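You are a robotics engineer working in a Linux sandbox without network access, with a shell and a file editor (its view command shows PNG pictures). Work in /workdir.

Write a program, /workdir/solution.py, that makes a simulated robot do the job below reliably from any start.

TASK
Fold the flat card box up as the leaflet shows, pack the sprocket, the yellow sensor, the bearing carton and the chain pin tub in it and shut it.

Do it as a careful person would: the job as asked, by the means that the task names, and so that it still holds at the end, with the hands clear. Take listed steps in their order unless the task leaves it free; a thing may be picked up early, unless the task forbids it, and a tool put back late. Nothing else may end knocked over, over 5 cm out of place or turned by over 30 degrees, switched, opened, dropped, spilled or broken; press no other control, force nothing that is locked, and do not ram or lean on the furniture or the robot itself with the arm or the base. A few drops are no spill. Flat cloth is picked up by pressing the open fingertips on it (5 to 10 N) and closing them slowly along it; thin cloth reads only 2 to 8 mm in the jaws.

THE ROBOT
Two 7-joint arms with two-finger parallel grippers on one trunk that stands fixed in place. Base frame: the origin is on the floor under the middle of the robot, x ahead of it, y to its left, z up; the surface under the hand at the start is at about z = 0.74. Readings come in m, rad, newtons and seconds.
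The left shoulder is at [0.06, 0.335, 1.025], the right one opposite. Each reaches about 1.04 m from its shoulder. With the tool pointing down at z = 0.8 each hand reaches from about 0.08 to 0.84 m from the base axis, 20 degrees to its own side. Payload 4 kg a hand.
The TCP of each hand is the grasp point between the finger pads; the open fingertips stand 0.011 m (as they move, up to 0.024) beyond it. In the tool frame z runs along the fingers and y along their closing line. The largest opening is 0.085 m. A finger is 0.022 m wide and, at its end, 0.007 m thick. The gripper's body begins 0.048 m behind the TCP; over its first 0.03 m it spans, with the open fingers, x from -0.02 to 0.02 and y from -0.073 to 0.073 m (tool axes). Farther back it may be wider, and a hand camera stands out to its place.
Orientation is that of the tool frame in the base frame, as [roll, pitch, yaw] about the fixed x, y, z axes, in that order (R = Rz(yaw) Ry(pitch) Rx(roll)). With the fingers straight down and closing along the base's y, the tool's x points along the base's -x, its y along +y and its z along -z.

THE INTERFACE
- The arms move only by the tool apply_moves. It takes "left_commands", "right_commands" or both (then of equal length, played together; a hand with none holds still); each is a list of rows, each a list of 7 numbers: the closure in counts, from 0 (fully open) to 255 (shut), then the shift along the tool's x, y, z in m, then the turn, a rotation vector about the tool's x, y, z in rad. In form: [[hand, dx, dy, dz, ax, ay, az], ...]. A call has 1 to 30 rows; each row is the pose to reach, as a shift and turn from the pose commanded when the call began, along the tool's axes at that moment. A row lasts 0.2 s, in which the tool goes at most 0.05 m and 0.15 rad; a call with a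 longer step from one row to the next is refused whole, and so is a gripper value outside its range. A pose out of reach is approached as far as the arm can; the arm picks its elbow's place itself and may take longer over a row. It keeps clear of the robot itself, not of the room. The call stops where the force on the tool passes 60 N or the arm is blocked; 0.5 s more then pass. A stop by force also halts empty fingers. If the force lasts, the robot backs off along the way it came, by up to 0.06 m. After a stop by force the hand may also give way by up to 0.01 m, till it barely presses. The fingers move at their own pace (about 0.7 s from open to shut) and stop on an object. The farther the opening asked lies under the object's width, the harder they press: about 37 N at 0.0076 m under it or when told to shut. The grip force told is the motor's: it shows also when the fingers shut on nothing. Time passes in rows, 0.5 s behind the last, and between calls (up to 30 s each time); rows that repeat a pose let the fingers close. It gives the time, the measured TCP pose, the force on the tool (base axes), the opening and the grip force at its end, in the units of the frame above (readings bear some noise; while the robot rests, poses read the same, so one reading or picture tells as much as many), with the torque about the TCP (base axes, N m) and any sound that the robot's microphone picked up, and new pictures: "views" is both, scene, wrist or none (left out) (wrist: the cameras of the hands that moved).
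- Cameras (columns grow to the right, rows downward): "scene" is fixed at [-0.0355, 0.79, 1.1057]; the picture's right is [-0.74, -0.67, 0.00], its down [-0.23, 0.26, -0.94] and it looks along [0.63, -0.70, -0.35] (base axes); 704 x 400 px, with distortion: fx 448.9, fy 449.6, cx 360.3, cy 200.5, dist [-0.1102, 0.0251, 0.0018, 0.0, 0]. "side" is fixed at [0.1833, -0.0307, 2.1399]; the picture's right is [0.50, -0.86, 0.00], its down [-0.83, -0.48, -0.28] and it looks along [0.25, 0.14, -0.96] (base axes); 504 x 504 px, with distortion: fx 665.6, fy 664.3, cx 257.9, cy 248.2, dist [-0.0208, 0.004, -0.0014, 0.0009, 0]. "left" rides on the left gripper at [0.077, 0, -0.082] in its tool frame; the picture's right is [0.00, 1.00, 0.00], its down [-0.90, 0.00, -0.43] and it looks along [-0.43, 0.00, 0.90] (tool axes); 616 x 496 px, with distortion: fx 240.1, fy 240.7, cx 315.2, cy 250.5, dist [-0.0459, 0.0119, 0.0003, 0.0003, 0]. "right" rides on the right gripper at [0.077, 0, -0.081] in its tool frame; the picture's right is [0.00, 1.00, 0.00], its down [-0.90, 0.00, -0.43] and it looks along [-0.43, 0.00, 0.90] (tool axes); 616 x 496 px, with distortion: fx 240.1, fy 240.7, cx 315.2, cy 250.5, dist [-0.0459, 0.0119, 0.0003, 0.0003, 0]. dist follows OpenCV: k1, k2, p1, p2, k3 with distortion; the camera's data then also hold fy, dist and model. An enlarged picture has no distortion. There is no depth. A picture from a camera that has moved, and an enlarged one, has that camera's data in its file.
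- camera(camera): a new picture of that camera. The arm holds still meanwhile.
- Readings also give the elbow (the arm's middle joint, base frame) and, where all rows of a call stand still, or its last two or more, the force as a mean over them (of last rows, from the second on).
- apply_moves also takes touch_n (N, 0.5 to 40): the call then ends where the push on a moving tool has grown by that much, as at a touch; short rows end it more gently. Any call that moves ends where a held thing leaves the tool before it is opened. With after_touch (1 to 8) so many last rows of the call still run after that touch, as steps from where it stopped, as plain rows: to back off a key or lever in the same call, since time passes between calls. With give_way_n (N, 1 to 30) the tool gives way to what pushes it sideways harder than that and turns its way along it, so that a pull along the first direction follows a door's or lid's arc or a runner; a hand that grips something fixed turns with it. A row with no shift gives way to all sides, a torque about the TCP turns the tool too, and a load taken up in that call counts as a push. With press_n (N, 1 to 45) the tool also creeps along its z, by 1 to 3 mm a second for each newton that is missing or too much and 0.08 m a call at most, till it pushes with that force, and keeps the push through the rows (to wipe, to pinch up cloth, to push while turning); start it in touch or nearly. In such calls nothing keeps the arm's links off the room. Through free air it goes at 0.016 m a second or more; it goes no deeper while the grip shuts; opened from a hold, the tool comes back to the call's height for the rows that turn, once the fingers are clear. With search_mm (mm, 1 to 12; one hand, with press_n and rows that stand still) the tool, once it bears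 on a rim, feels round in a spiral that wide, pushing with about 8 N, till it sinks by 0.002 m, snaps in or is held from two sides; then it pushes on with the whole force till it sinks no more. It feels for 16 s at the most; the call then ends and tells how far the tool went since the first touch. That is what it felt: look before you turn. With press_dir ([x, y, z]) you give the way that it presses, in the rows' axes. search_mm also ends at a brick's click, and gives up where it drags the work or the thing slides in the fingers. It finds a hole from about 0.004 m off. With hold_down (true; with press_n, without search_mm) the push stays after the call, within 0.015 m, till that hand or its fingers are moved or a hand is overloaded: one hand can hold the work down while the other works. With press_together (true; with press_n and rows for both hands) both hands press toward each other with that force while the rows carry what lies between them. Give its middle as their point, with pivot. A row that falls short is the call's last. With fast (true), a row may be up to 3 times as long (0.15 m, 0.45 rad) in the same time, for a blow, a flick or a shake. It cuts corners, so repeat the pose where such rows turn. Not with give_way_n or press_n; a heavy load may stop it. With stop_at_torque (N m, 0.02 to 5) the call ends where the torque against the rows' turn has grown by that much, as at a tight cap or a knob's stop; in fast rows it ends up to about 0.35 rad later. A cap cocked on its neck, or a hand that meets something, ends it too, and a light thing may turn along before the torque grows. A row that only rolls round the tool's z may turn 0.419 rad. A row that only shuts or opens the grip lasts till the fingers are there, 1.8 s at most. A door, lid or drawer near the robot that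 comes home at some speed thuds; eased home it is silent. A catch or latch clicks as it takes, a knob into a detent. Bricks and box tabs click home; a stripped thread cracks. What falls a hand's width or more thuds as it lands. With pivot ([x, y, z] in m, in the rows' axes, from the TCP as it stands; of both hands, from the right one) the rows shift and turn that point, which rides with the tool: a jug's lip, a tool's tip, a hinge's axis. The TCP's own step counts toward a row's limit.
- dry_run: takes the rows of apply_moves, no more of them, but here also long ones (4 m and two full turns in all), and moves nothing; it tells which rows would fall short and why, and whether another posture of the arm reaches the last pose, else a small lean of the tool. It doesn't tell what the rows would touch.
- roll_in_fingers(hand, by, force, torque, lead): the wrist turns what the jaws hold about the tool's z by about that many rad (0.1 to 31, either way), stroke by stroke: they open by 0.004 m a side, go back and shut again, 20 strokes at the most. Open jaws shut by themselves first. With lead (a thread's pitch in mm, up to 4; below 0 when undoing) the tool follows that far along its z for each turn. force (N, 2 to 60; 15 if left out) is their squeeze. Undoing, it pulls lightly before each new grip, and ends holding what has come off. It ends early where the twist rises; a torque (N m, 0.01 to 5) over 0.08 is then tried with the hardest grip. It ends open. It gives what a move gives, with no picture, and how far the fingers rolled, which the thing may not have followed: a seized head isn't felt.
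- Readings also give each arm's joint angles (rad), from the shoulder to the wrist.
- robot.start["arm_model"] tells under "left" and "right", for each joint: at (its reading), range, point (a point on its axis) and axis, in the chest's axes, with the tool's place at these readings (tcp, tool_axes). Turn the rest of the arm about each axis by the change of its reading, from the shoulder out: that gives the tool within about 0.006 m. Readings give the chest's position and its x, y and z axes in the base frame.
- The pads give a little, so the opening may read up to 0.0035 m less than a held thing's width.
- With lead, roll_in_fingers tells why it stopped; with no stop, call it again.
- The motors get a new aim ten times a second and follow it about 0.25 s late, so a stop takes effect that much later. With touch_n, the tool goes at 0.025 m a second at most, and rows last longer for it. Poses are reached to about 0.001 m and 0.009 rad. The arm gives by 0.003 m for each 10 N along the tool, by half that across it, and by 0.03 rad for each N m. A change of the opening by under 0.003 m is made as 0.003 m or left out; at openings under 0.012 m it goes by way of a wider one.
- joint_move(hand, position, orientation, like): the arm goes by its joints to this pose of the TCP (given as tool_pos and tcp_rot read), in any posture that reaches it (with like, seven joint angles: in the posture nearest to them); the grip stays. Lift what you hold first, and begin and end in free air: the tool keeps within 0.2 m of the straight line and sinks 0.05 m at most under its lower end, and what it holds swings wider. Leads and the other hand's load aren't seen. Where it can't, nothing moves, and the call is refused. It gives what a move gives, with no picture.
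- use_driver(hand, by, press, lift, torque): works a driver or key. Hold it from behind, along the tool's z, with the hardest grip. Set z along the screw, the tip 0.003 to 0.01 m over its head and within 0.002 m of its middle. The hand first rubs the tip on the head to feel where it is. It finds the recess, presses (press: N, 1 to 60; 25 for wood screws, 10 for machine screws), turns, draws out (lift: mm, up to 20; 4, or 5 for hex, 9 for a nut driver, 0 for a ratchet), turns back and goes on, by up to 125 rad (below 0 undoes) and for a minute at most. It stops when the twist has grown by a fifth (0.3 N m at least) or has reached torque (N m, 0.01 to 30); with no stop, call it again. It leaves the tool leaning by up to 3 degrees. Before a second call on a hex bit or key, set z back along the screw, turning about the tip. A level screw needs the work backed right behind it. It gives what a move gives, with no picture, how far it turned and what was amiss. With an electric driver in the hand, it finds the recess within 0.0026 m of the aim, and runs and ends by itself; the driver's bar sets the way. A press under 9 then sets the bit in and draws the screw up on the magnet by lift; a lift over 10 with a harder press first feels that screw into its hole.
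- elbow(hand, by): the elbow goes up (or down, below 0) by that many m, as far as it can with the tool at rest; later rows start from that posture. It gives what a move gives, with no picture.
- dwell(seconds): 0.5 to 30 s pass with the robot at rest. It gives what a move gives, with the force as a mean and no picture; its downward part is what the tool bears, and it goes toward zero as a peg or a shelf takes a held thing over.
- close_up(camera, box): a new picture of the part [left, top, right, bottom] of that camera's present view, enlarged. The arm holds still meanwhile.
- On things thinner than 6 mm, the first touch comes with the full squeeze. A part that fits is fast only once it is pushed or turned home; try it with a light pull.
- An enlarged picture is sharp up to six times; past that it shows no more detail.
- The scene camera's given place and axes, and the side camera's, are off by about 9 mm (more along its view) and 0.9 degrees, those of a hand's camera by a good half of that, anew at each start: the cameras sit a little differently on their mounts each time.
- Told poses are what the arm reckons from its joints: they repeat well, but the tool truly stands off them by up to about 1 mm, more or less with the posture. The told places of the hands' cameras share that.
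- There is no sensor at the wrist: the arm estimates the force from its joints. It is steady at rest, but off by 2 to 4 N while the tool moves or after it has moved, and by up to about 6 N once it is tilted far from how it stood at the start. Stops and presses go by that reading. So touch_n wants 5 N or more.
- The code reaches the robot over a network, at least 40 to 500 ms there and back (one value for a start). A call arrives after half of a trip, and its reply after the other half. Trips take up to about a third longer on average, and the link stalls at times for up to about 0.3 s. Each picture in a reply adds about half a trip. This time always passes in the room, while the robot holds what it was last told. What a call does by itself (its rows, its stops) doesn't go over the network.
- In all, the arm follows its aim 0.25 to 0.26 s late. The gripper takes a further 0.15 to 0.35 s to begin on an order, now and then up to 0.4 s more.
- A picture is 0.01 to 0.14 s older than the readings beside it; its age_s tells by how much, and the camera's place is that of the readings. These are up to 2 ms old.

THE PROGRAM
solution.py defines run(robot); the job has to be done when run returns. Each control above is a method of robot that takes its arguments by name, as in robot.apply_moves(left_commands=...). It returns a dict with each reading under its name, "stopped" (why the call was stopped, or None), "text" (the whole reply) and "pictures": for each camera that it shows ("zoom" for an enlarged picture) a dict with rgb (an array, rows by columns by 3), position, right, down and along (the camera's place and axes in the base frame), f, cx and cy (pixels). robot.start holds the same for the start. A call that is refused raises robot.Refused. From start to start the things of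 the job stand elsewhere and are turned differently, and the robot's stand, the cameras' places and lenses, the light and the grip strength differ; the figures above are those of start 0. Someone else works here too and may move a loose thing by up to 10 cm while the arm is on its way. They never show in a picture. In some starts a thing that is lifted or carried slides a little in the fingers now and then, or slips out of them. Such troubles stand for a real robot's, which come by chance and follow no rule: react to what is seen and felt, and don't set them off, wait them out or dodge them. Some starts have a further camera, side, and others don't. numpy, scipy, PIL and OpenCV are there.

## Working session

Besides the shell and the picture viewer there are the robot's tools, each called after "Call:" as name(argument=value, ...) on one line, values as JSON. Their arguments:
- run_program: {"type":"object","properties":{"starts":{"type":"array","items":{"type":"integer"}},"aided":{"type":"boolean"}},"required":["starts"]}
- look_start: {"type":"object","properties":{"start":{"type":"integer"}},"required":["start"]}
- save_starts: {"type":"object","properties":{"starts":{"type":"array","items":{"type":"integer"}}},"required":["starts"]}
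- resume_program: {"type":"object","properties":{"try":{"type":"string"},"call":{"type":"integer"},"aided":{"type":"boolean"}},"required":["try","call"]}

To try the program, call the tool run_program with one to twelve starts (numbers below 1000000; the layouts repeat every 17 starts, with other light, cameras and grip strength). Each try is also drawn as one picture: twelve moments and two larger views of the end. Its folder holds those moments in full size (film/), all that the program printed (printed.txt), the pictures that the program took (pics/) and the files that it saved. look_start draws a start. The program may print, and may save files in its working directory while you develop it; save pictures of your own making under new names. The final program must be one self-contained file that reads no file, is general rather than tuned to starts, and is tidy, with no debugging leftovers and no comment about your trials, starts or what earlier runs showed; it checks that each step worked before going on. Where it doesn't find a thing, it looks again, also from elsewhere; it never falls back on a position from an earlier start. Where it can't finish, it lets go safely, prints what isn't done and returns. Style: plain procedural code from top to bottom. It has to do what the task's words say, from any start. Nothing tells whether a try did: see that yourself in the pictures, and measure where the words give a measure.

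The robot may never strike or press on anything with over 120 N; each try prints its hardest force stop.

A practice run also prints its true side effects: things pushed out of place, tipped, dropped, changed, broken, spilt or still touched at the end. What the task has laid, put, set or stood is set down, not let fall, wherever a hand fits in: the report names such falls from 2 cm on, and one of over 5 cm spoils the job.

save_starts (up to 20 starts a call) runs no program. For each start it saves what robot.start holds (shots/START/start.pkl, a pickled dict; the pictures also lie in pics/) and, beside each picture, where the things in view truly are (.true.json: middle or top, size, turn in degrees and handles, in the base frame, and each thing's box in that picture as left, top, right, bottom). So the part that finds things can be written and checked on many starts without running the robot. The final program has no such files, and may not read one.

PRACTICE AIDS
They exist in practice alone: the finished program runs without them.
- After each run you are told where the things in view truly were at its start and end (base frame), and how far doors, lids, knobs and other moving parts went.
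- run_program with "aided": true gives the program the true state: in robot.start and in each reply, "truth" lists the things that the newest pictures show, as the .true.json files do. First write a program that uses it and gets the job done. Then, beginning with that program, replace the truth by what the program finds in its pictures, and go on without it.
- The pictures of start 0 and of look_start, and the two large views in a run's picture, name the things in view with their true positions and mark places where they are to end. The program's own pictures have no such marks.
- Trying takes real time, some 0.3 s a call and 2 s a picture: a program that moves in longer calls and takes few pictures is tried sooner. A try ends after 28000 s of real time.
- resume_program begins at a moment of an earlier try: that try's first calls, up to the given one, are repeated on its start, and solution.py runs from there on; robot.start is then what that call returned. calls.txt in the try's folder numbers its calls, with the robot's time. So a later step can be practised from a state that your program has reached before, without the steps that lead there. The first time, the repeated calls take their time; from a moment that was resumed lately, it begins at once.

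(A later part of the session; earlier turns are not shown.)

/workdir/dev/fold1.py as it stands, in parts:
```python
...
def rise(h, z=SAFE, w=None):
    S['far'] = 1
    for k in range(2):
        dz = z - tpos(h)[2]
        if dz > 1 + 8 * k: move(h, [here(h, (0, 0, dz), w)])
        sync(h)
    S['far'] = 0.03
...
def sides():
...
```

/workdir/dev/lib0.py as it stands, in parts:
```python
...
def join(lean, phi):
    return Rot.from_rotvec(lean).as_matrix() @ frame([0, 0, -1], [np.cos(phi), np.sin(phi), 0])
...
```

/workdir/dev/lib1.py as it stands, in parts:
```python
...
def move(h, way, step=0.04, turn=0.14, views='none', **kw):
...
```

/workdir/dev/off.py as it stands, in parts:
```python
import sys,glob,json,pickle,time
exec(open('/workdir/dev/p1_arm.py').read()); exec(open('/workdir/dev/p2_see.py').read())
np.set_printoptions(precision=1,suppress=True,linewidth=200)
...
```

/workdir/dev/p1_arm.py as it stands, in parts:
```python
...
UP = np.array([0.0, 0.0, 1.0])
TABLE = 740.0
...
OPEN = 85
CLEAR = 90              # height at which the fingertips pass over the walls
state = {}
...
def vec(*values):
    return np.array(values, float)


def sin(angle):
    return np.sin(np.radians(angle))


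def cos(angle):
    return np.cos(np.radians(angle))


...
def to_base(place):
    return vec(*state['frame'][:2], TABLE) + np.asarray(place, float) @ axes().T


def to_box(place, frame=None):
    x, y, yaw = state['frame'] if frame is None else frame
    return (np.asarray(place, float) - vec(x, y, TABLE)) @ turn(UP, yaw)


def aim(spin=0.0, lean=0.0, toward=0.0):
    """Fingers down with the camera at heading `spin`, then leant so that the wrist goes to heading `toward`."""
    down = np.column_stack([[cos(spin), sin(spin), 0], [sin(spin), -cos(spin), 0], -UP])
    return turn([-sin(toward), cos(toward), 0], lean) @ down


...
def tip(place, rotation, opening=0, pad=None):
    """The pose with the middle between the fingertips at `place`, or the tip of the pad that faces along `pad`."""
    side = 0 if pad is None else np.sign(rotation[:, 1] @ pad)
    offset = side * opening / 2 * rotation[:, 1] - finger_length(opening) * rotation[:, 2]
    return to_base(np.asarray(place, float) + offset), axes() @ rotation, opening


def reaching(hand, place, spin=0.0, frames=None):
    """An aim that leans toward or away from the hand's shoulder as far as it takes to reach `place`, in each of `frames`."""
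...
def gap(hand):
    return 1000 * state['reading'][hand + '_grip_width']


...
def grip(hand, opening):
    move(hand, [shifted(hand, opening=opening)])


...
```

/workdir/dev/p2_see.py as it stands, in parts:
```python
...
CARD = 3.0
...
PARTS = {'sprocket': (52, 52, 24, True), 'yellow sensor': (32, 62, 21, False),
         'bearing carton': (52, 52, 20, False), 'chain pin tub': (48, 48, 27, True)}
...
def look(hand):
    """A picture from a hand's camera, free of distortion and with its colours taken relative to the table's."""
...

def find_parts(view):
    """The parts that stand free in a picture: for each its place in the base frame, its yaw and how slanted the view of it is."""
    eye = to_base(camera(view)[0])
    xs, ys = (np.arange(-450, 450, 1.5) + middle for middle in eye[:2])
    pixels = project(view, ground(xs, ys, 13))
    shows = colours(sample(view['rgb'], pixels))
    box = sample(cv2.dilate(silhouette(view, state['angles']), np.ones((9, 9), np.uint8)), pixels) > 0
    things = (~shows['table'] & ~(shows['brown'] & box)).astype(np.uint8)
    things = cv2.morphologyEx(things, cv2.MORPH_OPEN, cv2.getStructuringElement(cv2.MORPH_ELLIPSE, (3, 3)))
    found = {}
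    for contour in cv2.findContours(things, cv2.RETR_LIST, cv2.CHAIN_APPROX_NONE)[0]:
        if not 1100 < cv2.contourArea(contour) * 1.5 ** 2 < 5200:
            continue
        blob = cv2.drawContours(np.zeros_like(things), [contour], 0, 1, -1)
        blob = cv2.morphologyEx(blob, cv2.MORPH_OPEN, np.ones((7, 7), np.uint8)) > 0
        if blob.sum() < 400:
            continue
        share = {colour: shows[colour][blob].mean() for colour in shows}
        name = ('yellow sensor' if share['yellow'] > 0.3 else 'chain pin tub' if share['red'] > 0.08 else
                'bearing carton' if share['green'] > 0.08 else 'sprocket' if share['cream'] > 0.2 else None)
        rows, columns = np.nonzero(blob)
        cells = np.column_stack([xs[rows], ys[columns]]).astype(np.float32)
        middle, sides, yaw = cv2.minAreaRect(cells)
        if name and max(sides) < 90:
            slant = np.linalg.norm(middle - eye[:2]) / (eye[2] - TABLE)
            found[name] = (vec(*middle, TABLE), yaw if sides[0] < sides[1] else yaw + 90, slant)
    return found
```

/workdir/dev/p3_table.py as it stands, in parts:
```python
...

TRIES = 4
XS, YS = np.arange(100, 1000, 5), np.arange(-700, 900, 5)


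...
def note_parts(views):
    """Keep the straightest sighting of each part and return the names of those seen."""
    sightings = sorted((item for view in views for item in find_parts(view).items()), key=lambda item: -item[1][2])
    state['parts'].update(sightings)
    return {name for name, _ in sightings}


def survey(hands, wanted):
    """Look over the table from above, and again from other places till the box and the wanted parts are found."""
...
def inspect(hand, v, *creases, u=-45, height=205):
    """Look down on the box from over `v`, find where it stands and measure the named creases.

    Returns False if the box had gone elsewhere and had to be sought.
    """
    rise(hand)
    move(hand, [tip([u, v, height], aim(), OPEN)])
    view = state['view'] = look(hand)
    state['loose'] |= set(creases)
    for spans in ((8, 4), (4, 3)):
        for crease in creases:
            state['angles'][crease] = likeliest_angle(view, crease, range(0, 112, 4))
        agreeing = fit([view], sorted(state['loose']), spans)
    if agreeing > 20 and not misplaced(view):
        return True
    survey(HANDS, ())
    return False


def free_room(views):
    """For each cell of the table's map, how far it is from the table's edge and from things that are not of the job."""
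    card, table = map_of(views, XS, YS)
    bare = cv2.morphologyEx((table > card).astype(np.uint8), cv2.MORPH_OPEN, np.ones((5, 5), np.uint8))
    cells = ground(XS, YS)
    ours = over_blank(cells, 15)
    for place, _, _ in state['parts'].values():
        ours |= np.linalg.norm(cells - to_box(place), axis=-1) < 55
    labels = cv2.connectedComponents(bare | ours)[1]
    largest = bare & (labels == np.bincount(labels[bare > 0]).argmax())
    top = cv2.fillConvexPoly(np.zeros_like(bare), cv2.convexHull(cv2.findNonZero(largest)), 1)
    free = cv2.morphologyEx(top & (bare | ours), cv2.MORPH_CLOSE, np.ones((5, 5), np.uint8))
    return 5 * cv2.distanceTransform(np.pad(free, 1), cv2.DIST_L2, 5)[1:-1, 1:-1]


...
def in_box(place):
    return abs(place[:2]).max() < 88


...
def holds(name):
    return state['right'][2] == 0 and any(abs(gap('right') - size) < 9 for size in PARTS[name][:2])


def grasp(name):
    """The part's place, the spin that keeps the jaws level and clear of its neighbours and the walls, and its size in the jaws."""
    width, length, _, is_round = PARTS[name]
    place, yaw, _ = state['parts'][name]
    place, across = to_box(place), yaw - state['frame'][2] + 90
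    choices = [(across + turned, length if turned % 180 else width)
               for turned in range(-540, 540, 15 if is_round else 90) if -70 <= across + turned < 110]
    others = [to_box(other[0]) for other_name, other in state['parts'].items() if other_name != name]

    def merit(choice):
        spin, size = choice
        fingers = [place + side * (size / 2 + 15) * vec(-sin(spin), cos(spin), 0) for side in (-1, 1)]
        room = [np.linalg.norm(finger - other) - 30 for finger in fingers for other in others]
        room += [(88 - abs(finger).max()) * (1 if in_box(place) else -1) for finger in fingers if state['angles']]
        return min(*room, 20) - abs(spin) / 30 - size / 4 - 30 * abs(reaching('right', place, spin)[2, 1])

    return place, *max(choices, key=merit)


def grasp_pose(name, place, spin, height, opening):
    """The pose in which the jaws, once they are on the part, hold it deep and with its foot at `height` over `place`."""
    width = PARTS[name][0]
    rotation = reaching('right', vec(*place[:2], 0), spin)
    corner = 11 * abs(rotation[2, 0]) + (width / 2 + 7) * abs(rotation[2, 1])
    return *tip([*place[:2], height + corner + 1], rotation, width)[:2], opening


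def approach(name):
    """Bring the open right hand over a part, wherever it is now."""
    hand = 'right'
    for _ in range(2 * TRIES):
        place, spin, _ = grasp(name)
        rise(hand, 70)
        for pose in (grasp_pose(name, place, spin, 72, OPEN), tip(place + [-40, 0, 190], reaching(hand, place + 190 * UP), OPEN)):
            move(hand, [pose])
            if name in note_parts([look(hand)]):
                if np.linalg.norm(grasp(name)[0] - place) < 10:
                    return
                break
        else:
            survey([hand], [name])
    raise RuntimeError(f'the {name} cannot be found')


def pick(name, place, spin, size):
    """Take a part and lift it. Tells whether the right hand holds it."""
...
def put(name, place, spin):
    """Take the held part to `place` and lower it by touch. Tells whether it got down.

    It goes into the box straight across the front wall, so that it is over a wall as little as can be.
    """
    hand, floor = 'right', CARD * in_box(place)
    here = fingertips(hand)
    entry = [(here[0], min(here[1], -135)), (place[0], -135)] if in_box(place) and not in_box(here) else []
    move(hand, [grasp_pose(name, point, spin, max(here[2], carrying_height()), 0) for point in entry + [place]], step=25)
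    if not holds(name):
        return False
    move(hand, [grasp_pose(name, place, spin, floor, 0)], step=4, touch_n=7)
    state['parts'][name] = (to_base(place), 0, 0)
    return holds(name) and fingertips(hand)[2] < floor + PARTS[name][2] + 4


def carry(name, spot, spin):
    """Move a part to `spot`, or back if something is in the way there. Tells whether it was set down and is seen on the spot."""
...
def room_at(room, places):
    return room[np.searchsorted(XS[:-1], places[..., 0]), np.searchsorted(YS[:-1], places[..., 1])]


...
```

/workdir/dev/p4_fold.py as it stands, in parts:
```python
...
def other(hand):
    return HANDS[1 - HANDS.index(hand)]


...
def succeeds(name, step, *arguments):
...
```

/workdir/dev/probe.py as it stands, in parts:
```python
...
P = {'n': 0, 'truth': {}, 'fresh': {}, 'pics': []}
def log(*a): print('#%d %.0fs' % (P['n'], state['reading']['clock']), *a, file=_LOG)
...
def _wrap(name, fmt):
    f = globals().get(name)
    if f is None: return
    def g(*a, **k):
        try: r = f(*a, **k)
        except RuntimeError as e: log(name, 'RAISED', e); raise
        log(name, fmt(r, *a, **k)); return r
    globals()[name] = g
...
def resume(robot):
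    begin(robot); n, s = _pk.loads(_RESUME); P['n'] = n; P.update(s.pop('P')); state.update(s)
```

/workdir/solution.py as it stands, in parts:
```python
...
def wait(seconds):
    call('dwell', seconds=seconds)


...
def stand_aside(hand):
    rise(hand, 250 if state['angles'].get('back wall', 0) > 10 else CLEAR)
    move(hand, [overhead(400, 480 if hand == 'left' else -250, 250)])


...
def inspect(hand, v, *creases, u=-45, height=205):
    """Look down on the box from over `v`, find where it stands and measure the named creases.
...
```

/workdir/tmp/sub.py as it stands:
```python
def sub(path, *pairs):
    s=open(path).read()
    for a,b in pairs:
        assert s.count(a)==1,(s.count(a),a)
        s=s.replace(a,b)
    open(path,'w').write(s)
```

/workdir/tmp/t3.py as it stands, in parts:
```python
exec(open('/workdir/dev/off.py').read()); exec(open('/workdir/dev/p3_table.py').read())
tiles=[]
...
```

View /workdir/tmp/m.png

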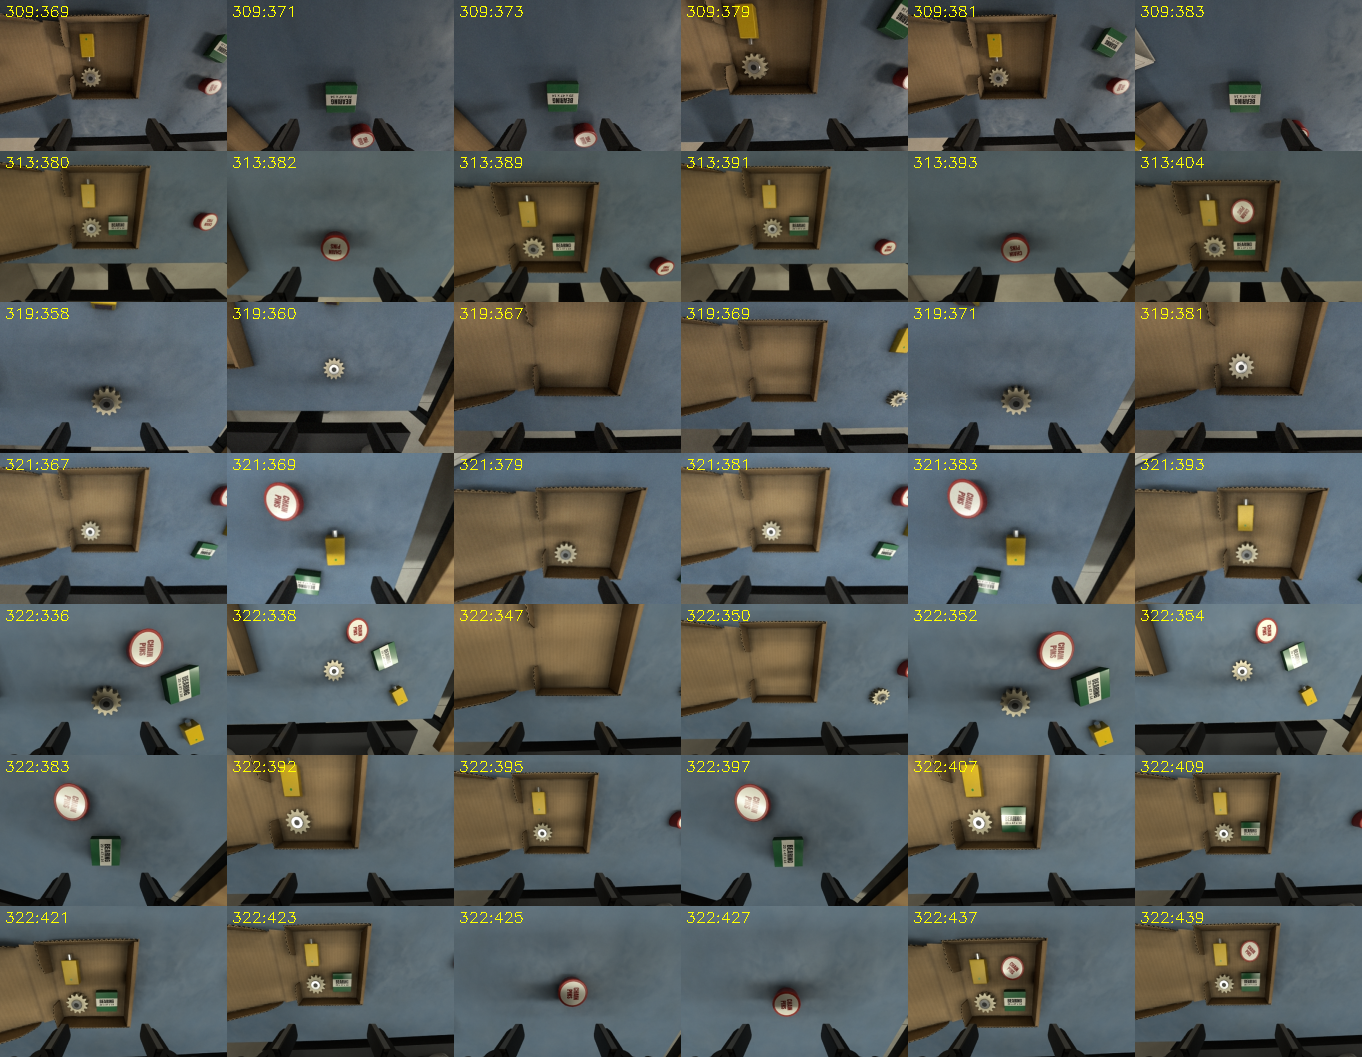

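```bash
cd /workdir && mkdir -p bak/dev_094 && cp dev/p[0-9]_*.py bak/dev_094/ && ./mk probe && cat >> solution.py <<'E'
STEPS = STEPS[:-2]
_run0 = run
def run(robot):
    _run0(robot); stand_aside('left'); inspect('right', -10); wait(0.5)
E
```

```text
ok
```

Call:
run_program(starts=[312], aided=true)

```text
start 312: the program ran to its end; ended at 718 s after 320 calls; force stops 0; side effects: none; picture: runs/095_start312/film.png
truly, at the start (base frame, m): flat card box middle [0.492, 0.168, 0.741], turned 41.0 degrees; sprocket middle [0.438, -0.298, 0.752], turned -139.0 degrees; flat card box inside top [0.49, 0.169, 0.743], turned 41.0 degrees; yellow sensor middle [0.608, -0.114, 0.75], turned -76.0 degrees; bearing carton middle [0.492, -0.114, 0.75], turned -27.0 degrees; chain pin tub middle [0.35, -0.246, 0.753], turned -160.0 degrees; flat card box front wall middle [0.567, 0.08, 0.741], turned to -0.0 degrees (shut 90.0, open 0.0); flat card box right side middle [0.579, 0.243, 0.741], turned to 0.0 degrees (shut 90.0, open 0.0); flat card box wall top middle [0.585, 0.059, 0.741], turned to -0.0 degrees (shut 90.0, open 0.0); flat card box left side middle [0.404, 0.092, 0.741], turned to 0.0 degrees (shut 90.0, open 0.0); flat card box right front ear middle [0.656, 0.154, 0.741], turned to -0.0 degrees (shut 90.0, open 0.0); flat card box back wall middle [0.416, 0.255, 0.741], turned to -0.0 degrees (shut 90.0, open 0.0); flat card box inner wall middle [0.602, 0.038, 0.741], turned to 0.0 degrees (shut 90.0, open 0.0); flat card box left front ear middle [0.48, 0.003, 0.741], turned to -0.0 degrees (shut 90.0, open 0.0); flat card box right back ear middle [0.504, 0.33, 0.741], turned to 0.0 degrees (shut 90.0, open 0.0);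 flat card box left back ear middle [0.329, 0.18, 0.741], turned to 0.0 degrees (shut 90.0, open 0.0)
truly, at the end (base frame, m): flat card box middle [0.502, 0.139, 0.741], turned 0.0 degrees; sprocket middle [0.438, -0.298, 0.752], turned -139.0 degrees; flat card box inside top [0.502, 0.14, 0.743], turned 0.0 degrees; yellow sensor middle [0.61, -0.169, 0.75], turned -50.0 degrees; bearing carton middle [0.493, -0.17, 0.75], turned -50.0 degrees; chain pin tub middle [0.35, -0.246, 0.753], turned -160.0 degrees; flat card box lid flap middle [0.502, 0.417, 0.876], turned to 65.0 degrees (shut 90.0, open 0.0); flat card box wall top middle [0.502, 0.05, 0.789], turned to 91.6 degrees (shut 90.0, open 0.0); flat card box left side middle [0.41, 0.139, 0.766], turned to 89.4 degrees (shut 90.0, open 0.0); flat card box left front ear middle [0.439, 0.05, 0.766], turned to 89.6 degrees (shut 90.0, open 0.0); flat card box inner wall middle [0.502, 0.054, 0.766], turned to 87.6 degrees (shut 90.0, open 0.0); flat card box front wall middle [0.502, 0.047, 0.766], turned to 89.4 degrees (shut 90.0, open 0.0); flat card box left back ear middle [0.437, 0.227, 0.766], turned to 89.4 degrees (shut 90.0, open 0.0); flat card box left lid wing middle [0.415, 0.338, 0.829], turned to 89.6 degrees (shut 90.0, open 0.0); flat card box right front ear middle [0.564, 0.05, 0.766], turned to 89.6 degrees (shut 90.0, open 0.0); flat card box right side middle [0.594, 0.138, 0.766], turned to 89.4 degrees (shut 90.0, open 0.0)
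truly, parts that move: flat card box front wall turns from 90 (shut) to 0 (open) degrees: -0 at the start, -0.1 to 90.4 on the way, 89.4 at the end; flat card box right side turns from 90 (shut) to 0 (open) degrees: 0 at the start, 0 to 143.5 on the way, 89.4 at the end; flat card box wall top turns from 90 (shut) to 0 (open) degrees: -0 at the start, -0.2 to 97 on the way, 91.6 at the end; flat card box left side turns from 90 (shut) to 0 (open) degrees: 0 at the start, 0 to 144.9 on the way, 89.4 at the end; flat card box right front ear turns from 90 (shut) to 0 (open) degrees: -0 at the start, -20.8 to 157.7 on the way, 89.6 at the end; flat card box back wall turns from 90 (shut) to 0 (open) degrees: -0 at the start, -1.8 to 79.1 on the way, 32.2 at the end; flat card box inner wall turns from 90 (shut) to 0 (open) degrees: 0 at the start, -0.4 to 108.4 on the way, 87.6 at the end; flat card box left front ear turns from 90 (shut) to 0 (open) degrees: -0 at the start, -24.6 to 159.8 on the way, 89.6 at the end
The box is folded, packed and shut.
```

```bash
cd /workdir && cat >> dev/probe.py <<'E'
def tp(n):
    t = P['truth'][n]; return '%s %s tilt %s' % (n[:6], to_box(1000 * vec(*t['centre'])).round(0) + 0, t['tilt'])
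def drop(name, u, v, spin):
    approach(name); o, s, size = grasp(name)
    if not pick(name, o, s, size): return log('DROP pick failed', name)
    move('right', [grasp_pose(name, vec(u, min(v, -135) if v > -160 else v, 0), spin, 77, 0), grasp_pose(name, vec(u, v, 0), spin, 77, 0)], step=25)
    grip('right', 85); wait(1); rise('right')
    inspect('right', -110); log('DROPPED', (u, v, spin), tp(name), 'seen', sorted(n[:3] for n in find_parts(state['view'])))
E
cat > dev/r1.py <<'E'
def run(robot):
    resume(robot)
    drop('sprocket', -45, -100, 45)
    drop('chain pin tub', 45, -78, 45)
    c = to_box(state['parts']['bearing carton'][0])
    drop('yellow sensor', c[0] + 18, c[1] + 8, 0)
    inspect('right', -250); log('seen', find_parts(state['view']).keys())
    wait(0.5)
E
./mk 095_start312 319; tail -3 runs/095_start312/calls.txt
```

```text
ok
318 716.1 s apply_moves
319 716.3 s camera
320 717.9 s dwell
```

Call:
resume_program(try="095_start312", call=319, aided=true)

```text
start 312: the program ran to its end; ended at 781 s after 36 calls; force stops 0; side effects: spare pins was dropped, not set down; spare eye was dropped, not set down; spare sprocket was dropped, not set down; sprocket was let fall 7 cm into its place; yellow sensor was let fall 5 cm into its place; chain pin tub was let fall 7 cm into its place; picture: runs/096_start312/film.png
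truly, at the start (base frame, m): flat card box middle [0.492, 0.168, 0.741], turned 41.0 degrees; sprocket middle [0.438, -0.298, 0.752], turned -139.0 degrees; flat card box inside top [0.49, 0.169, 0.743], turned 41.0 degrees; yellow sensor middle [0.608, -0.114, 0.75], turned -76.0 degrees; bearing carton middle [0.492, -0.114, 0.75], turned -27.0 degrees; chain pin tub middle [0.35, -0.246, 0.753], turned -160.0 degrees; flat card box front wall middle [0.567, 0.08, 0.741], turned to -0.0 degrees (shut 90.0, open 0.0); flat card box right side middle [0.579, 0.243, 0.741], turned to 0.0 degrees (shut 90.0, open 0.0); flat card box wall top middle [0.585, 0.059, 0.741], turned to -0.0 degrees (shut 90.0, open 0.0); flat card box left side middle [0.404, 0.092, 0.741], turned to 0.0 degrees (shut 90.0, open 0.0); flat card box right front ear middle [0.656, 0.154, 0.741], turned to -0.0 degrees (shut 90.0, open 0.0); flat card box back wall middle [0.416, 0.255, 0.741], turned to -0.0 degrees (shut 90.0, open 0.0); flat card box inner wall middle [0.602, 0.038, 0.741], turned to 0.0 degrees (shut 90.0, open 0.0); flat card box left front ear middle [0.48, 0.003, 0.741], turned to -0.0 degrees (shut 90.0, open 0.0); flat card box right back ear middle [0.504, 0.33, 0.741], turned to 0.0 degrees (shut 90.0, open 0.0); flat card box left back ear middle [0.329, 0.18, 0.741], turned to 0.0 degrees (shut 90.0, open 0.0)
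truly, at the end (base frame, m): flat card box middle [0.502, 0.139, 0.741], turned 0.0 degrees; sprocket middle [0.456, -0.009, 0.752], turned 93.0 degrees; flat card box inside top [0.502, 0.14, 0.743], turned 0.0 degrees; yellow sensor middle [0.514, -0.161, 0.77], turned -95.0 degrees; bearing carton middle [0.493, -0.17, 0.75], turned -50.0 degrees; chain pin tub middle [0.546, 0.125, 0.756], turned 116.0 degrees; flat card box lid flap middle [0.503, 0.418, 0.875], turned to 65.0 degrees (shut 90.0, open 0.0); flat card box left lid wing middle [0.415, 0.339, 0.829], turned to 89.6 degrees (shut 90.0, open 0.0); flat card box wall top middle [0.502, 0.05, 0.789], turned to 91.6 degrees (shut 90.0, open 0.0); flat card box left front ear middle [0.439, 0.05, 0.766], turned to 89.6 degrees (shut 90.0, open 0.0); flat card box front wall middle [0.502, 0.047, 0.766], turned to 89.4 degrees (shut 90.0, open 0.0); flat card box lid middle [0.502, 0.346, 0.811], turned to -1.3 degrees (shut 90.0, open 0.0); flat card box inner wall middle [0.502, 0.054, 0.766], turned to 87.6 degrees (shut 90.0, open 0.0); flat card box right front ear middle [0.564, 0.05, 0.766], turned to 89.6 degrees (shut 90.0, open 0.0); flat card box right lid wing middle [0.588, 0.338, 0.829], turned to 92.9 degrees (shut 90.0, open 0.0); flat card box left side middle [0.41, 0.139, 0.766], turned to 89.4 degrees (shut 90.0, open 0.0)
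truly, parts that move: flat card box front wall turns from 90 (shut) to 0 (open) degrees: -0 at the start, -0.1 to 90.4 on the way, 89.4 at the end; flat card box right side turns from 90 (shut) to 0 (open) degrees: 0 at the start, 0 to 143.5 on the way, 89.4 at the end; flat card box wall top turns from 90 (shut) to 0 (open) degrees: -0 at the start, -0.2 to 97 on the way, 91.6 at the end; flat card box left side turns from 90 (shut) to 0 (open) degrees: 0 at the start, 0 to 144.9 on the way, 89.4 at the end; flat card box right front ear turns from 90 (shut) to 0 (open) degrees: -0 at the start, -20.8 to 157.7 on the way, 89.6 at the end; flat card box back wall turns from 90 (shut) to 0 (open) degrees: -0 at the start, -1.8 to 79.1 on the way, 32.2 at the end; flat card box inner wall turns from 90 (shut) to 0 (open) degrees: 0 at the start, -0.4 to 108.4 on the way, 87.6 at the end; flat card box left front ear turns from 90 (shut) to 0 (open) degrees: -0 at the start, -24.6 to 159.8 on the way, 89.6 at the end
```

```bash
cd /workdir && ./lg | grep "DROP\|seen"; ls runs/096_start312/pics | grep png | tr '\n' ' '; f=$(ls runs/096_start312/pics/*_right.png | tail -2 | head -1); python3 -c "
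import cv2,sys
im=cv2.imread('$f')[60:340,120:560]; cv2.imwrite('tmp/m.png',cv2.resize(im,None,fx=1.5,fy=1.5))"
```

```text
#330 738s DROPPED (-45, -100, 45) sprock [-40 -149 12] tilt 180 seen ['bea', 'cha', 'spr']
#341 759s DROPPED (45, -78, 45) chain [49 -15 16] tilt 180 seen ['bea', 'cha', 'spr']
#352 777s DROPPED (np.float64(12.495668039792047), np.float64(-300.0806903045549), 0) yellow [18 -301 30] tilt 0 seen ['cha', 'spr', 'yel']
#354 779s seen dict_keys(['chain pin tub', 'yellow sensor', 'sprocket'])
367_right.png 370_right.png 379_right.png 381_right.png 391_right.png 393_right.png 402_right.png 404_right.png 
```

View /workdir/tmp/m.png

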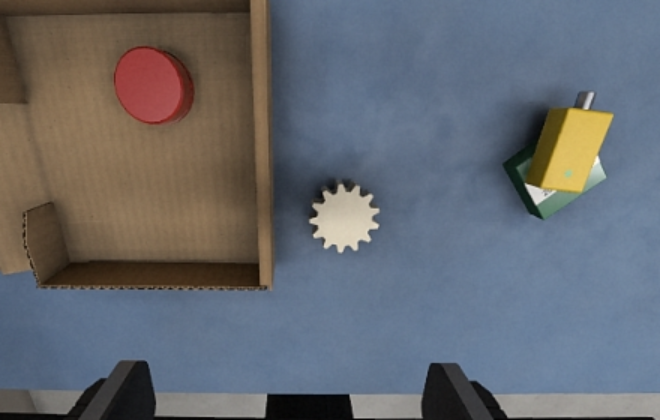

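```bash
cd /workdir && tail -2 runs/096_start312/calls.txt && cat > dev/r1.py <<'E'
def run(robot):
    resume(robot)
    print(succeeds('pack', pack)); log(*(tp(n) for n in PARTS))
    wait(0.5)
E
./mk 096_start312 354
```

```text
354 779.3 s camera
355 781.0 s dwell
ok
```

Call:
resume_program(try="096_start312", call=354, aided=true)

```text
start 312: the program ran to its end; ended at 860 s after 48 calls; force stops 0; side effects: spare pins was dropped, not set down; spare eye was dropped, not set down; yellow sensor was let fall 5 cm into its place; chain pin tub was let fall 7 cm into its place; picture: runs/097_start312/film.png
truly, at the start (base frame, m): flat card box middle [0.492, 0.168, 0.741], turned 41.0 degrees; sprocket middle [0.438, -0.298, 0.752], turned -139.0 degrees; flat card box inside top [0.49, 0.169, 0.743], turned 41.0 degrees; yellow sensor middle [0.608, -0.114, 0.75], turned -76.0 degrees; bearing carton middle [0.492, -0.114, 0.75], turned -27.0 degrees; chain pin tub middle [0.35, -0.246, 0.753], turned -160.0 degrees; flat card box front wall middle [0.567, 0.08, 0.741], turned to -0.0 degrees (shut 90.0, open 0.0); flat card box right side middle [0.579, 0.243, 0.741], turned to 0.0 degrees (shut 90.0, open 0.0); flat card box wall top middle [0.585, 0.059, 0.741], turned to -0.0 degrees (shut 90.0, open 0.0); flat card box left side middle [0.404, 0.092, 0.741], turned to 0.0 degrees (shut 90.0, open 0.0); flat card box right front ear middle [0.656, 0.154, 0.741], turned to -0.0 degrees (shut 90.0, open 0.0); flat card box back wall middle [0.416, 0.255, 0.741], turned to -0.0 degrees (shut 90.0, open 0.0); flat card box inner wall middle [0.602, 0.038, 0.741], turned to 0.0 degrees (shut 90.0, open 0.0); flat card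 box left front ear middle [0.48, 0.003, 0.741], turned to -0.0 degrees (shut 90.0, open 0.0); flat card box right back ear middle [0.504, 0.33, 0.741], turned to 0.0 degrees (shut 90.0, open 0.0); flat card box left back ear middle [0.329, 0.18, 0.741], turned to 0.0 degrees (shut 90.0, open 0.0)
truly, at the end (base frame, m): flat card box middle [0.502, 0.139, 0.741], turned 0.0 degrees; sprocket middle [0.46, 0.178, 0.755], turned 122.0 degrees; flat card box inside top [0.502, 0.14, 0.743], turned 0.0 degrees; yellow sensor middle [0.515, -0.161, 0.77], turned -95.0 degrees; bearing carton middle [0.493, -0.17, 0.75], turned -50.0 degrees; chain pin tub middle [0.547, 0.125, 0.756], turned 116.0 degrees; flat card box lid flap middle [0.503, 0.419, 0.874], turned to 65.0 degrees (shut 90.0, open 0.0); flat card box left lid wing middle [0.415, 0.339, 0.828], turned to 89.6 degrees (shut 90.0, open 0.0); flat card box wall top middle [0.502, 0.05, 0.789], turned to 91.6 degrees (shut 90.0, open 0.0); flat card box front wall middle [0.502, 0.047, 0.766], turned to 89.4 degrees (shut 90.0, open 0.0); flat card box inner wall middle [0.502, 0.054, 0.766], turned to 87.6 degrees (shut 90.0, open 0.0); flat card box left front ear middle [0.439, 0.05, 0.766], turned to 89.6 degrees (shut 90.0, open 0.0); flat card box lid middle [0.502, 0.346, 0.811], turned to -1.5 degrees (shut 90.0, open 0.0); flat card box right lid wing middle [0.588, 0.339, 0.828], turned to 92.9 degrees (shut 90.0, open 0.0); flat card box left side middle [0.41, 0.139, 0.766], turned to 89.4 degrees (shut 90.0, open 0.0); flat card box right side middle [0.594, 0.139, 0.766], turned to 89.4 degrees (shut 90.0, open 0.0)
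truly, parts that move: flat card box front wall turns from 90 (shut) to 0 (open) degrees: -0 at the start, -0 to 89.4 on the way, 89.4 at the end; flat card box right side turns from 90 (shut) to 0 (open) degrees: 0 at the start, 0 to 89.4 on the way, 89.4 at the end; flat card box wall top turns from 90 (shut) to 0 (open) degrees: -0 at the start, -0 to 91.6 on the way, 91.6 at the end; flat card box left side turns from 90 (shut) to 0 (open) degrees: 0 at the start, 0 to 89.4 on the way, 89.4 at the end; flat card box right front ear turns from 90 (shut) to 0 (open) degrees: -0 at the start, -0 to 89.6 on the way, 89.6 at the end; flat card box back wall turns from 90 (shut) to 0 (open) degrees: -0 at the start, -0 to 32.2 on the way, 31.8 at the end; flat card box inner wall turns from 90 (shut) to 0 (open) degrees: 0 at the start, 0 to 87.6 on the way, 87.6 at the end; flat card box left front ear turns from 90 (shut) to 0 (open) degrees: -0 at the start, -0 to 89.6 on the way, 89.6 at the end
Trouble with pack: the yellow sensor cannot be found.
False
```

```bash
cd /workdir && ./lg | grep -v "inspect\|says" | cut -c1-150
```

```text
== runs/097_start312
#363 795s moved sprocket [0 -2 75] since #362
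#363 795s pick sprocket True w52.5 g22 vis err [-2 -1] tilt 179
#364 798s moved sprocket [5 186 -1] since #363
#365 802s moved sprocket [0 0 -71] since #364
#365 802s put sprocket True z3.8
#369 807s carry sprocket True to [458 177] off [-2 3] vis err [-3 1] tilt 180
#379 824s STOP 2 (right hand): touch
#379 824s pick yellow sensor False w52.5 g0 vis err [-18 7] tilt 0
#383 830s carry yellow sensor False to [538 181] off [-40 -334] vis err [-18 7] tilt 0
#401 859s carry RAISED the yellow sensor cannot be found
#401 859s sprock [-38 40 15] tilt 180 yellow [18 -299 30] tilt 0 bearin [-4 -308 10] tilt 0 chain [49 -13 16] tilt 180
Trouble with pack: the yellow sensor cannot be found.
False
```

```bash
cd /workdir && cat > tmp/ed95.py <<'E'
import sys; sys.path.insert(0,'/workdir/tmp')
from sub import sub
sub('/workdir/dev/p2_see.py',
('''def find_parts(view):
    """The parts that stand free in a picture: for each its place in the base frame, its yaw and how slanted the view of it is."""''',
'''def find_parts(view):
    """The parts in a picture: for each its place in the base frame, its yaw, its two sides and how doubtful the sighting is.

    Parts that touch each other are seen as one big part. That and a slanted view make a sighting doubtful.
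    """'''),
('< 5200:','< 9000:'),
('''        if name and max(sides) < 90:
            slant = np.linalg.norm(middle - eye[:2]) / (eye[2] - TABLE)
            found[name] = (vec(*middle, TABLE), yaw if sides[0] < sides[1] else yaw + 90, slant)
''','''        if name and max(sides) < 140:
            doubt = np.linalg.norm(middle - eye[:2]) / (eye[2] - TABLE) + 10 * (max(sides) > 90)
            found[name] = (vec(*middle, TABLE), yaw if sides[0] < sides[1] else yaw + 90, np.sort(sides), doubt)
'''))
sub('/workdir/dev/p3_table.py',
('''    """Keep the straightest sighting of each part and return the names of those seen."""
    sightings = sorted((item for view in views for item in find_parts(view).items()), key=lambda item: -item[1][2])
    state['parts'].update(sightings)
    return {name for name, _ in sightings}
''','''    """Keep the best sighting of each part and return the names of those seen."""
    sightings = sorted((item for view in views for item in find_parts(view).items()), key=lambda item: -item[1][-1])
    state['parts'].update(sightings)
    return {name for name, _ in sightings}
'''),
("for place, _, _ in state['parts'].values():","for place, *_ in state['parts'].values():"),
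('''def grasp(name):
''','''def clearance(name, points):
    """How far `points` round a part keep from the other parts and from the walls."""
    side = 1 if in_box(to_box(state['parts'][name][0])) else -1
    room = [np.linalg.norm(point - to_box(state['parts'][each][0])) - 30 for point in points for each in PARTS if each != name]
    return min(room + [side * (88 - abs(point).max()) for point in points if state['angles']])


def grasp(name):
'''),
("place, yaw, _ = state['parts'][name]","place, yaw, *_ = state['parts'][name]"),
('''    others = [to_box(other[0]) for other_name, other in state['parts'].items() if other_name != name]
''',''),
('''        room = [np.linalg.norm(finger - other) - 30 for finger in fingers for other in others]
        room += [(88 - abs(finger).max()) * (1 if in_box(place) else -1) for finger in fingers if state['angles']]
        return min(*room, 20) - abs''','''        return min(clearance(name, fingers), 20) - abs'''),
('''def approach(name):
''','''def look_down(place):
    """Look straight down on a place with the right hand and return the names of the parts seen."""
    rise('right')
    move('right', [tip(place + [-50, 0, 170], reaching('right', place + 170 * UP), OPEN)])
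    return note_parts([look('right')])


def oddness(name):
    """By what factor a part's outline, as it was last seen, differs from that of the part lying flat and free."""
    ratios = state['parts'][name][2] / PARTS[name][:2]
    return max(*ratios, *1 / ratios)


def brush(name):
    """Draw the shut fingers over a part to tip it flat, or low across one end of a heap to part it."""
    hand = 'right'
    place, yaw, (narrow, long), _ = state['parts'][name]
    place, spin = to_box(place), (yaw - state['frame'][2] + 160) % 180 - 70
    along, across = vec(cos(spin), sin(spin), 0), vec(-sin(spin), cos(spin), 0)
    strokes = [[place + end * max(0, long / 2 - 30) * along + way * distance * across for distance in (-narrow / 2 - 18, 30, 60)]
               for end in (-1, 1) for way in (-1, 1)]
    start, stop, _ = max(strokes, key=lambda stroke: min(clearance(name, stroke), room_at(state['room'], to_base(stroke[-1])) - 40))
    height, rotation = (10 if long > 85 else 32) + CARD * in_box(place), reaching(hand, place, spin)
    move(hand, [tip(start + z * UP, rotation) for z in (CLEAR, 60, 60, 60)])
    if not move(hand, [tip(start + height * UP, rotation)], touch_n=8)['stopped']:
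        move(hand, [tip(stop + height * UP, rotation)], touch_n=10)


def settle():
    """Look at every part, and brush over the oddest one till none stands on edge or hides another."""
    for _ in range(2 * TRIES):
        seen = note_parts(survey(['right'], ()))
        odd = {name: oddness(name) for name in sorted(seen) if name in look_down(to_box(state['parts'][name][0]))}
        if len(odd) == len(PARTS) and max(odd.values()) < ODD:
            return
        if odd:
            brush(max(odd, key=odd.get))
    raise RuntimeError('the parts do not all lie flat and free')


def approach(name):
'''),
("TRIES = 4\n","TRIES = 4\nODD = 1.3   # a part whose outline is off by this factor does not lie flat and free\n"),
("state['parts'][name] = (to_base(place), 0, 0)","state['parts'][name] = (to_base(place), *state['parts'][name][1:])"),
('''    rise(hand)
    move(hand, [tip(spot + [-50, 0, 150], reaching(hand, spot + 150 * UP), OPEN)])
    return name in note_parts([look(hand)]) and arrived and np.linalg.norm(to_box(state['parts'][name][0]) - spot) < 12
''','''    if name in look_down(spot) and arrived and oddness(name) < ODD:
        return np.linalg.norm(to_box(state['parts'][name][0]) - spot) < 12
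    settle()
    return False
'''))
E
python3 tmp/ed95.py && cat >> dev/probe.py <<'E'
_wrap('look_down', lambda r, p: ' '.join('%s %s %.2f s%.1f' % (n[:3], state['parts'][n][2].round(), oddness(n), state['parts'][n][3]) for n in sorted(r) if state['parts'][n][3] % 10 < 0.25))
_wrap('brush', lambda r, n: '%s %s -> %s' % (n, state['parts'][n][2].round(), ' '.join(tp(m) for m in PARTS) if len(P['truth']) > 3 else ''))
def _upgrade():
    for n, p in state['parts'].items():
        if len(p) == 3: state['parts'][n] = (p[0], p[1], vec(*PARTS[n][:2]), p[2])
E
cat > dev/r1.py <<'E'
def run(robot):
    resume(robot); _upgrade()
    print(succeeds('settle', settle))
    print(succeeds('pack', pack)); log(*(tp(n) for n in PARTS))
    wait(0.5)
E
./mk 096_start312 354
```

```text
ok
```

Call:
resume_program(try="096_start312", call=354, aided=true)

```text
start 312: the program ran to its end; ended at 935 s after 91 calls; force stops 0; side effects: none; picture: runs/098_start312/film.png
truly, at the start (base frame, m): flat card box middle [0.492, 0.168, 0.741], turned 41.0 degrees; sprocket middle [0.438, -0.298, 0.752], turned -139.0 degrees; flat card box inside top [0.49, 0.169, 0.743], turned 41.0 degrees; yellow sensor middle [0.608, -0.114, 0.75], turned -76.0 degrees; bearing carton middle [0.492, -0.114, 0.75], turned -27.0 degrees; chain pin tub middle [0.35, -0.246, 0.753], turned -160.0 degrees; flat card box front wall middle [0.567, 0.08, 0.741], turned to -0.0 degrees (shut 90.0, open 0.0); flat card box right side middle [0.579, 0.243, 0.741], turned to 0.0 degrees (shut 90.0, open 0.0); flat card box wall top middle [0.585, 0.059, 0.741], turned to -0.0 degrees (shut 90.0, open 0.0); flat card box left side middle [0.404, 0.092, 0.741], turned to 0.0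 degrees (shut 90.0, open 0.0); flat card box right front ear middle [0.656, 0.154, 0.741], turned to -0.0 degrees (shut 90.0, open 0.0); flat card box back wall middle [0.416, 0.255, 0.741], turned to -0.0 degrees (shut 90.0, open 0.0); flat card box inner wall middle [0.602, 0.038, 0.741], turned to 0.0 degrees (shut 90.0, open 0.0); flat card box left front ear middle [0.48, 0.003, 0.741], turned to -0.0 degrees (shut 90.0, open 0.0); flat card box right back ear middle [0.504, 0.33, 0.741], turned to 0.0 degrees (shut 90.0, open 0.0); flat card box left back ear middle [0.329, 0.18, 0.741], turned to 0.0 degrees (shut 90.0, open 0.0)
truly, at the end (base frame, m): flat card box middle [0.499, 0.134, 0.741], turned 0.0 degrees; sprocket middle [0.461, 0.177, 0.755], turned 166.0 degrees; flat card box inside top [0.499, 0.136, 0.743], turned 0.0 degrees; yellow sensor middle [0.542, 0.175, 0.753], turned 90.0 degrees; bearing carton middle [0.462, 0.099, 0.753], turned -1.0 degrees; chain pin tub middle [0.539, 0.103, 0.756], turned -153.0 degrees; flat card box lid flap middle [0.501, 0.415, 0.872], turned to 65.0 degrees (shut 90.0, open 0.0); flat card box wall top middle [0.498, 0.046, 0.789], turned to 91.6 degrees (shut 90.0, open 0.0); flat card box left side middle [0.407, 0.135, 0.766], turned to 89.3 degrees (shut 90.0, open 0.0); flat card box left front ear middle [0.435, 0.046, 0.766], turned to 89.6 degrees (shut 90.0, open 0.0); flat card box inner wall middle [0.498, 0.05, 0.766], turned to 87.6 degrees (shut 90.0, open 0.0); flat card box front wall middle [0.498, 0.042, 0.766], turned to 89.4 degrees (shut 90.0, open 0.0); flat card box left back ear middle [0.434, 0.223, 0.766], turned to 89.4 degrees (shut 90.0, open 0.0); flat card box left lid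 wing middle [0.413, 0.336, 0.828], turned to 89.6 degrees (shut 90.0, open 0.0); flat card box right side middle [0.59, 0.134, 0.766], turned to 89.4 degrees (shut 90.0, open 0.0); flat card box back wall middle [0.499, 0.246, 0.754], turned to 31.4 degrees (shut 90.0, open 0.0)
truly, parts that move: flat card box front wall turns from 90 (shut) to 0 (open) degrees: -0 at the start, -0 to 89.4 on the way, 89.4 at the end; flat card box right side turns from 90 (shut) to 0 (open) degrees: 0 at the start, 0 to 89.4 on the way, 89.4 at the end; flat card box wall top turns from 90 (shut) to 0 (open) degrees: -0 at the start, -0 to 91.6 on the way, 91.6 at the end; flat card box left side turns from 90 (shut) to 0 (open) degrees: 0 at the start, 0 to 89.4 on the way, 89.3 at the end; flat card box right front ear turns from 90 (shut) to 0 (open) degrees: -0 at the start, -0 to 89.6 on the way, 89.6 at the end; flat card box back wall turns from 90 (shut) to 0 (open) degrees: -0 at the start, -0 to 32 on the way, 31.4 at the end; flat card box inner wall turns from 90 (shut) to 0 (open) degrees: 0 at the start, 0 to 87.6 on the way, 87.6 at the end; flat card box left front ear turns from 90 (shut) to 0 (open) degrees: -0 at the start, -0 to 89.6 on the way, 89.6 at the end
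True
True
```

```bash
cd /workdir && ./lg | grep -v "inspect\|says\|moved\|survey\| pick\| put" | cut -c1-190
```

```text
== runs/098_start312
#363 793s look_down cha [48 49] 1.03 s0.1
#365 795s look_down spr [46 46] 1.12 s0.1
#367 798s look_down yel [63 81] 1.96 s0.1
#370 806s brush yellow sensor [63 81] -> sprock [-42 -149 12] tilt 180 yellow [-22 -224 10] tilt 180 bearin [-5 -310 10] tilt 0 chain [49 -15 16] tilt 180
#379 818s look_down bea [56 56] 1.08 s0.1
#381 821s look_down cha [50 50] 1.03 s0.1
#383 823s look_down spr [46 46] 1.12 s0.1
#385 825s look_down yel [37 60] 1.16 s0.1
#400 855s look_down spr [44 44] 1.20 s0.1
#400 855s carry sprocket True to [459 176] off [-1 1] vis err [-4 1] tilt 180
#414 880s look_down cha [48 51] 1.06 s0.2 yel [34 54] 1.15 s0.1
#414 880s carry yellow sensor True to [535 176] off [-1 1] vis err [-8 2] tilt 180
#428 907s look_down bea [55 56] 1.07 s0.1 cha [48 51] 1.06 s0.2
#428 907s carry bearing carton True to [461 98] off [-3 3] vis err [-4 2] tilt 0
#438 928s STOP 20 (right hand): touch
#442 932s look_down cha [49 50] 1.03 s0.1
#442 932s carry chain pin tub True to [535 100] off [1 5] vis err [-4 1] tilt 180
#444 933s sprock [-34 43 15] tilt 180 yellow [47 41 13] tilt 180 bearin [-32 -35 13] tilt 0 chain [45 -31 16] tilt 180
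True
True
```

```bash
cd /workdir && cat > tmp/ed96.py <<'E'
import sys; sys.path.insert(0,'/workdir/tmp')
from sub import sub
sub('/workdir/dev/p3_table.py',
('''        seen = note_parts(survey(['right'], ()))
        odd = {name: oddness(name) for name in sorted(seen) if name in look_down(to_box(state['parts'][name][0]))}
        if len(odd) == len(PARTS) and max(odd.values()) < ODD:
            return
        if odd:
            brush(max(odd, key=odd.get))
    raise RuntimeError('the parts do not all lie flat and free')
''','''        survey(['right'], ())
        seen = [name for name in PARTS if name in look_down(to_box(state['parts'][name][0]))]
        if not seen or len(seen) == len(PARTS) and max(map(oddness, seen)) < ODD:
            return
        brush(max(seen, key=oddness))
'''),
('''    if name in look_down(spot) and arrived and oddness(name) < ODD:
        return np.linalg.norm(to_box(state['parts'][name][0]) - spot) < 12
    settle()
    return False
''','''    if not (name in look_down(spot) and arrived and oddness(name) < ODD):
        settle()
    return arrived and np.linalg.norm(to_box(state['parts'][name][0]) - spot) < 12
'''),
("""    return state['right'][2] == 0 and any(abs(gap('right') - size) < 9 for size in PARTS[name][:2])""",
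"""    return state['right'][2] == 0 and gap('right') > 18 and any(abs(gap('right') - size) < 9 for size in PARTS[name][:3])"""),
("ODD = 1.3 ","ODD = 1.33 "))
E
python3 tmp/ed96.py && cat >> dev/probe.py <<'E'
def flat(n):
    t = P['truth'][n]; return min(t['tilt'], 180 - t['tilt']) < 8 and t['centre'][2] < 0.76
def drill(seed, count, kinds):
    rng = np.random.default_rng(seed); names = list(PARTS)
    home = {n: vec(*p, 0) for n, p in zip(names, ((-60, -290), (50, -290), (-50, -200), (60, -200)))}
    for i in range(count):
        n = names[i % 4]; kind = kinds[rng.integers(len(kinds))]; spin = rng.uniform(-30, 90)
        approach(n); o, s, size = grasp(n)
        if not pick(n, o, s, size): grip('right', 85); settle(); log('DRILL pick failed', tp(n)); continue
        if kind == 'wall': at = vec(rng.uniform(-40, 40), rng.uniform(-122, -58), 0)
        if kind == 'part': at = to_box(state['parts'][rng.choice([m for m in names if m != n])][0]) + [*rng.uniform(-32, 32, 2), 0]
        if kind == 'edge':
            at = vec(0, -390, 0); r = aim(spin, 62, spin + 180 * (abs(spin) < 45))
            move('right', [grasp_pose(n, at, spin, 77, 0), tip(at + 90 * UP, r, 0)]); move('right', [tip(at + 20 * UP, r, 0)], touch_n=7)
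        else: move('right', [grasp_pose(n, at, spin, 77, 0)], step=25)
        grip('right', 85); wait(1); rise('right', 130)
        move('right', [tip([-45, -200, 205], aim(), OPEN)]); look('right'); was = tp(n); plain = flat(n)
        settle()
        ok = False
        for tries in range(1, 5):
            if state['angles']: inspect('right', -10)
            spots = [vec(u, v, 0) for u in (-70, 0, 70) for v in (-200, -290)]
            spot = max(spots, key=lambda p: min(np.linalg.norm(p - to_box(state['parts'][m][0])) for m in names if m != n))
            ok = carry(n, spot, 0)
            if ok: break
        log('DRILL', i, kind, at[:2].round(), was, '(plain)' if plain else '(ODD)', '=>', ok, tries, 'flat', [flat(m) * 1 for m in names])
        if not ok: return
E
cat > dev/r1.py <<'E'
def run(robot):
    resume(robot); _upgrade()
    print(succeeds('drill', drill, 1, 24, ['wall', 'wall', 'part', 'part', 'edge']))
    wait(0.5)
E
./mk 095_start312 319
```

```text
ok
```

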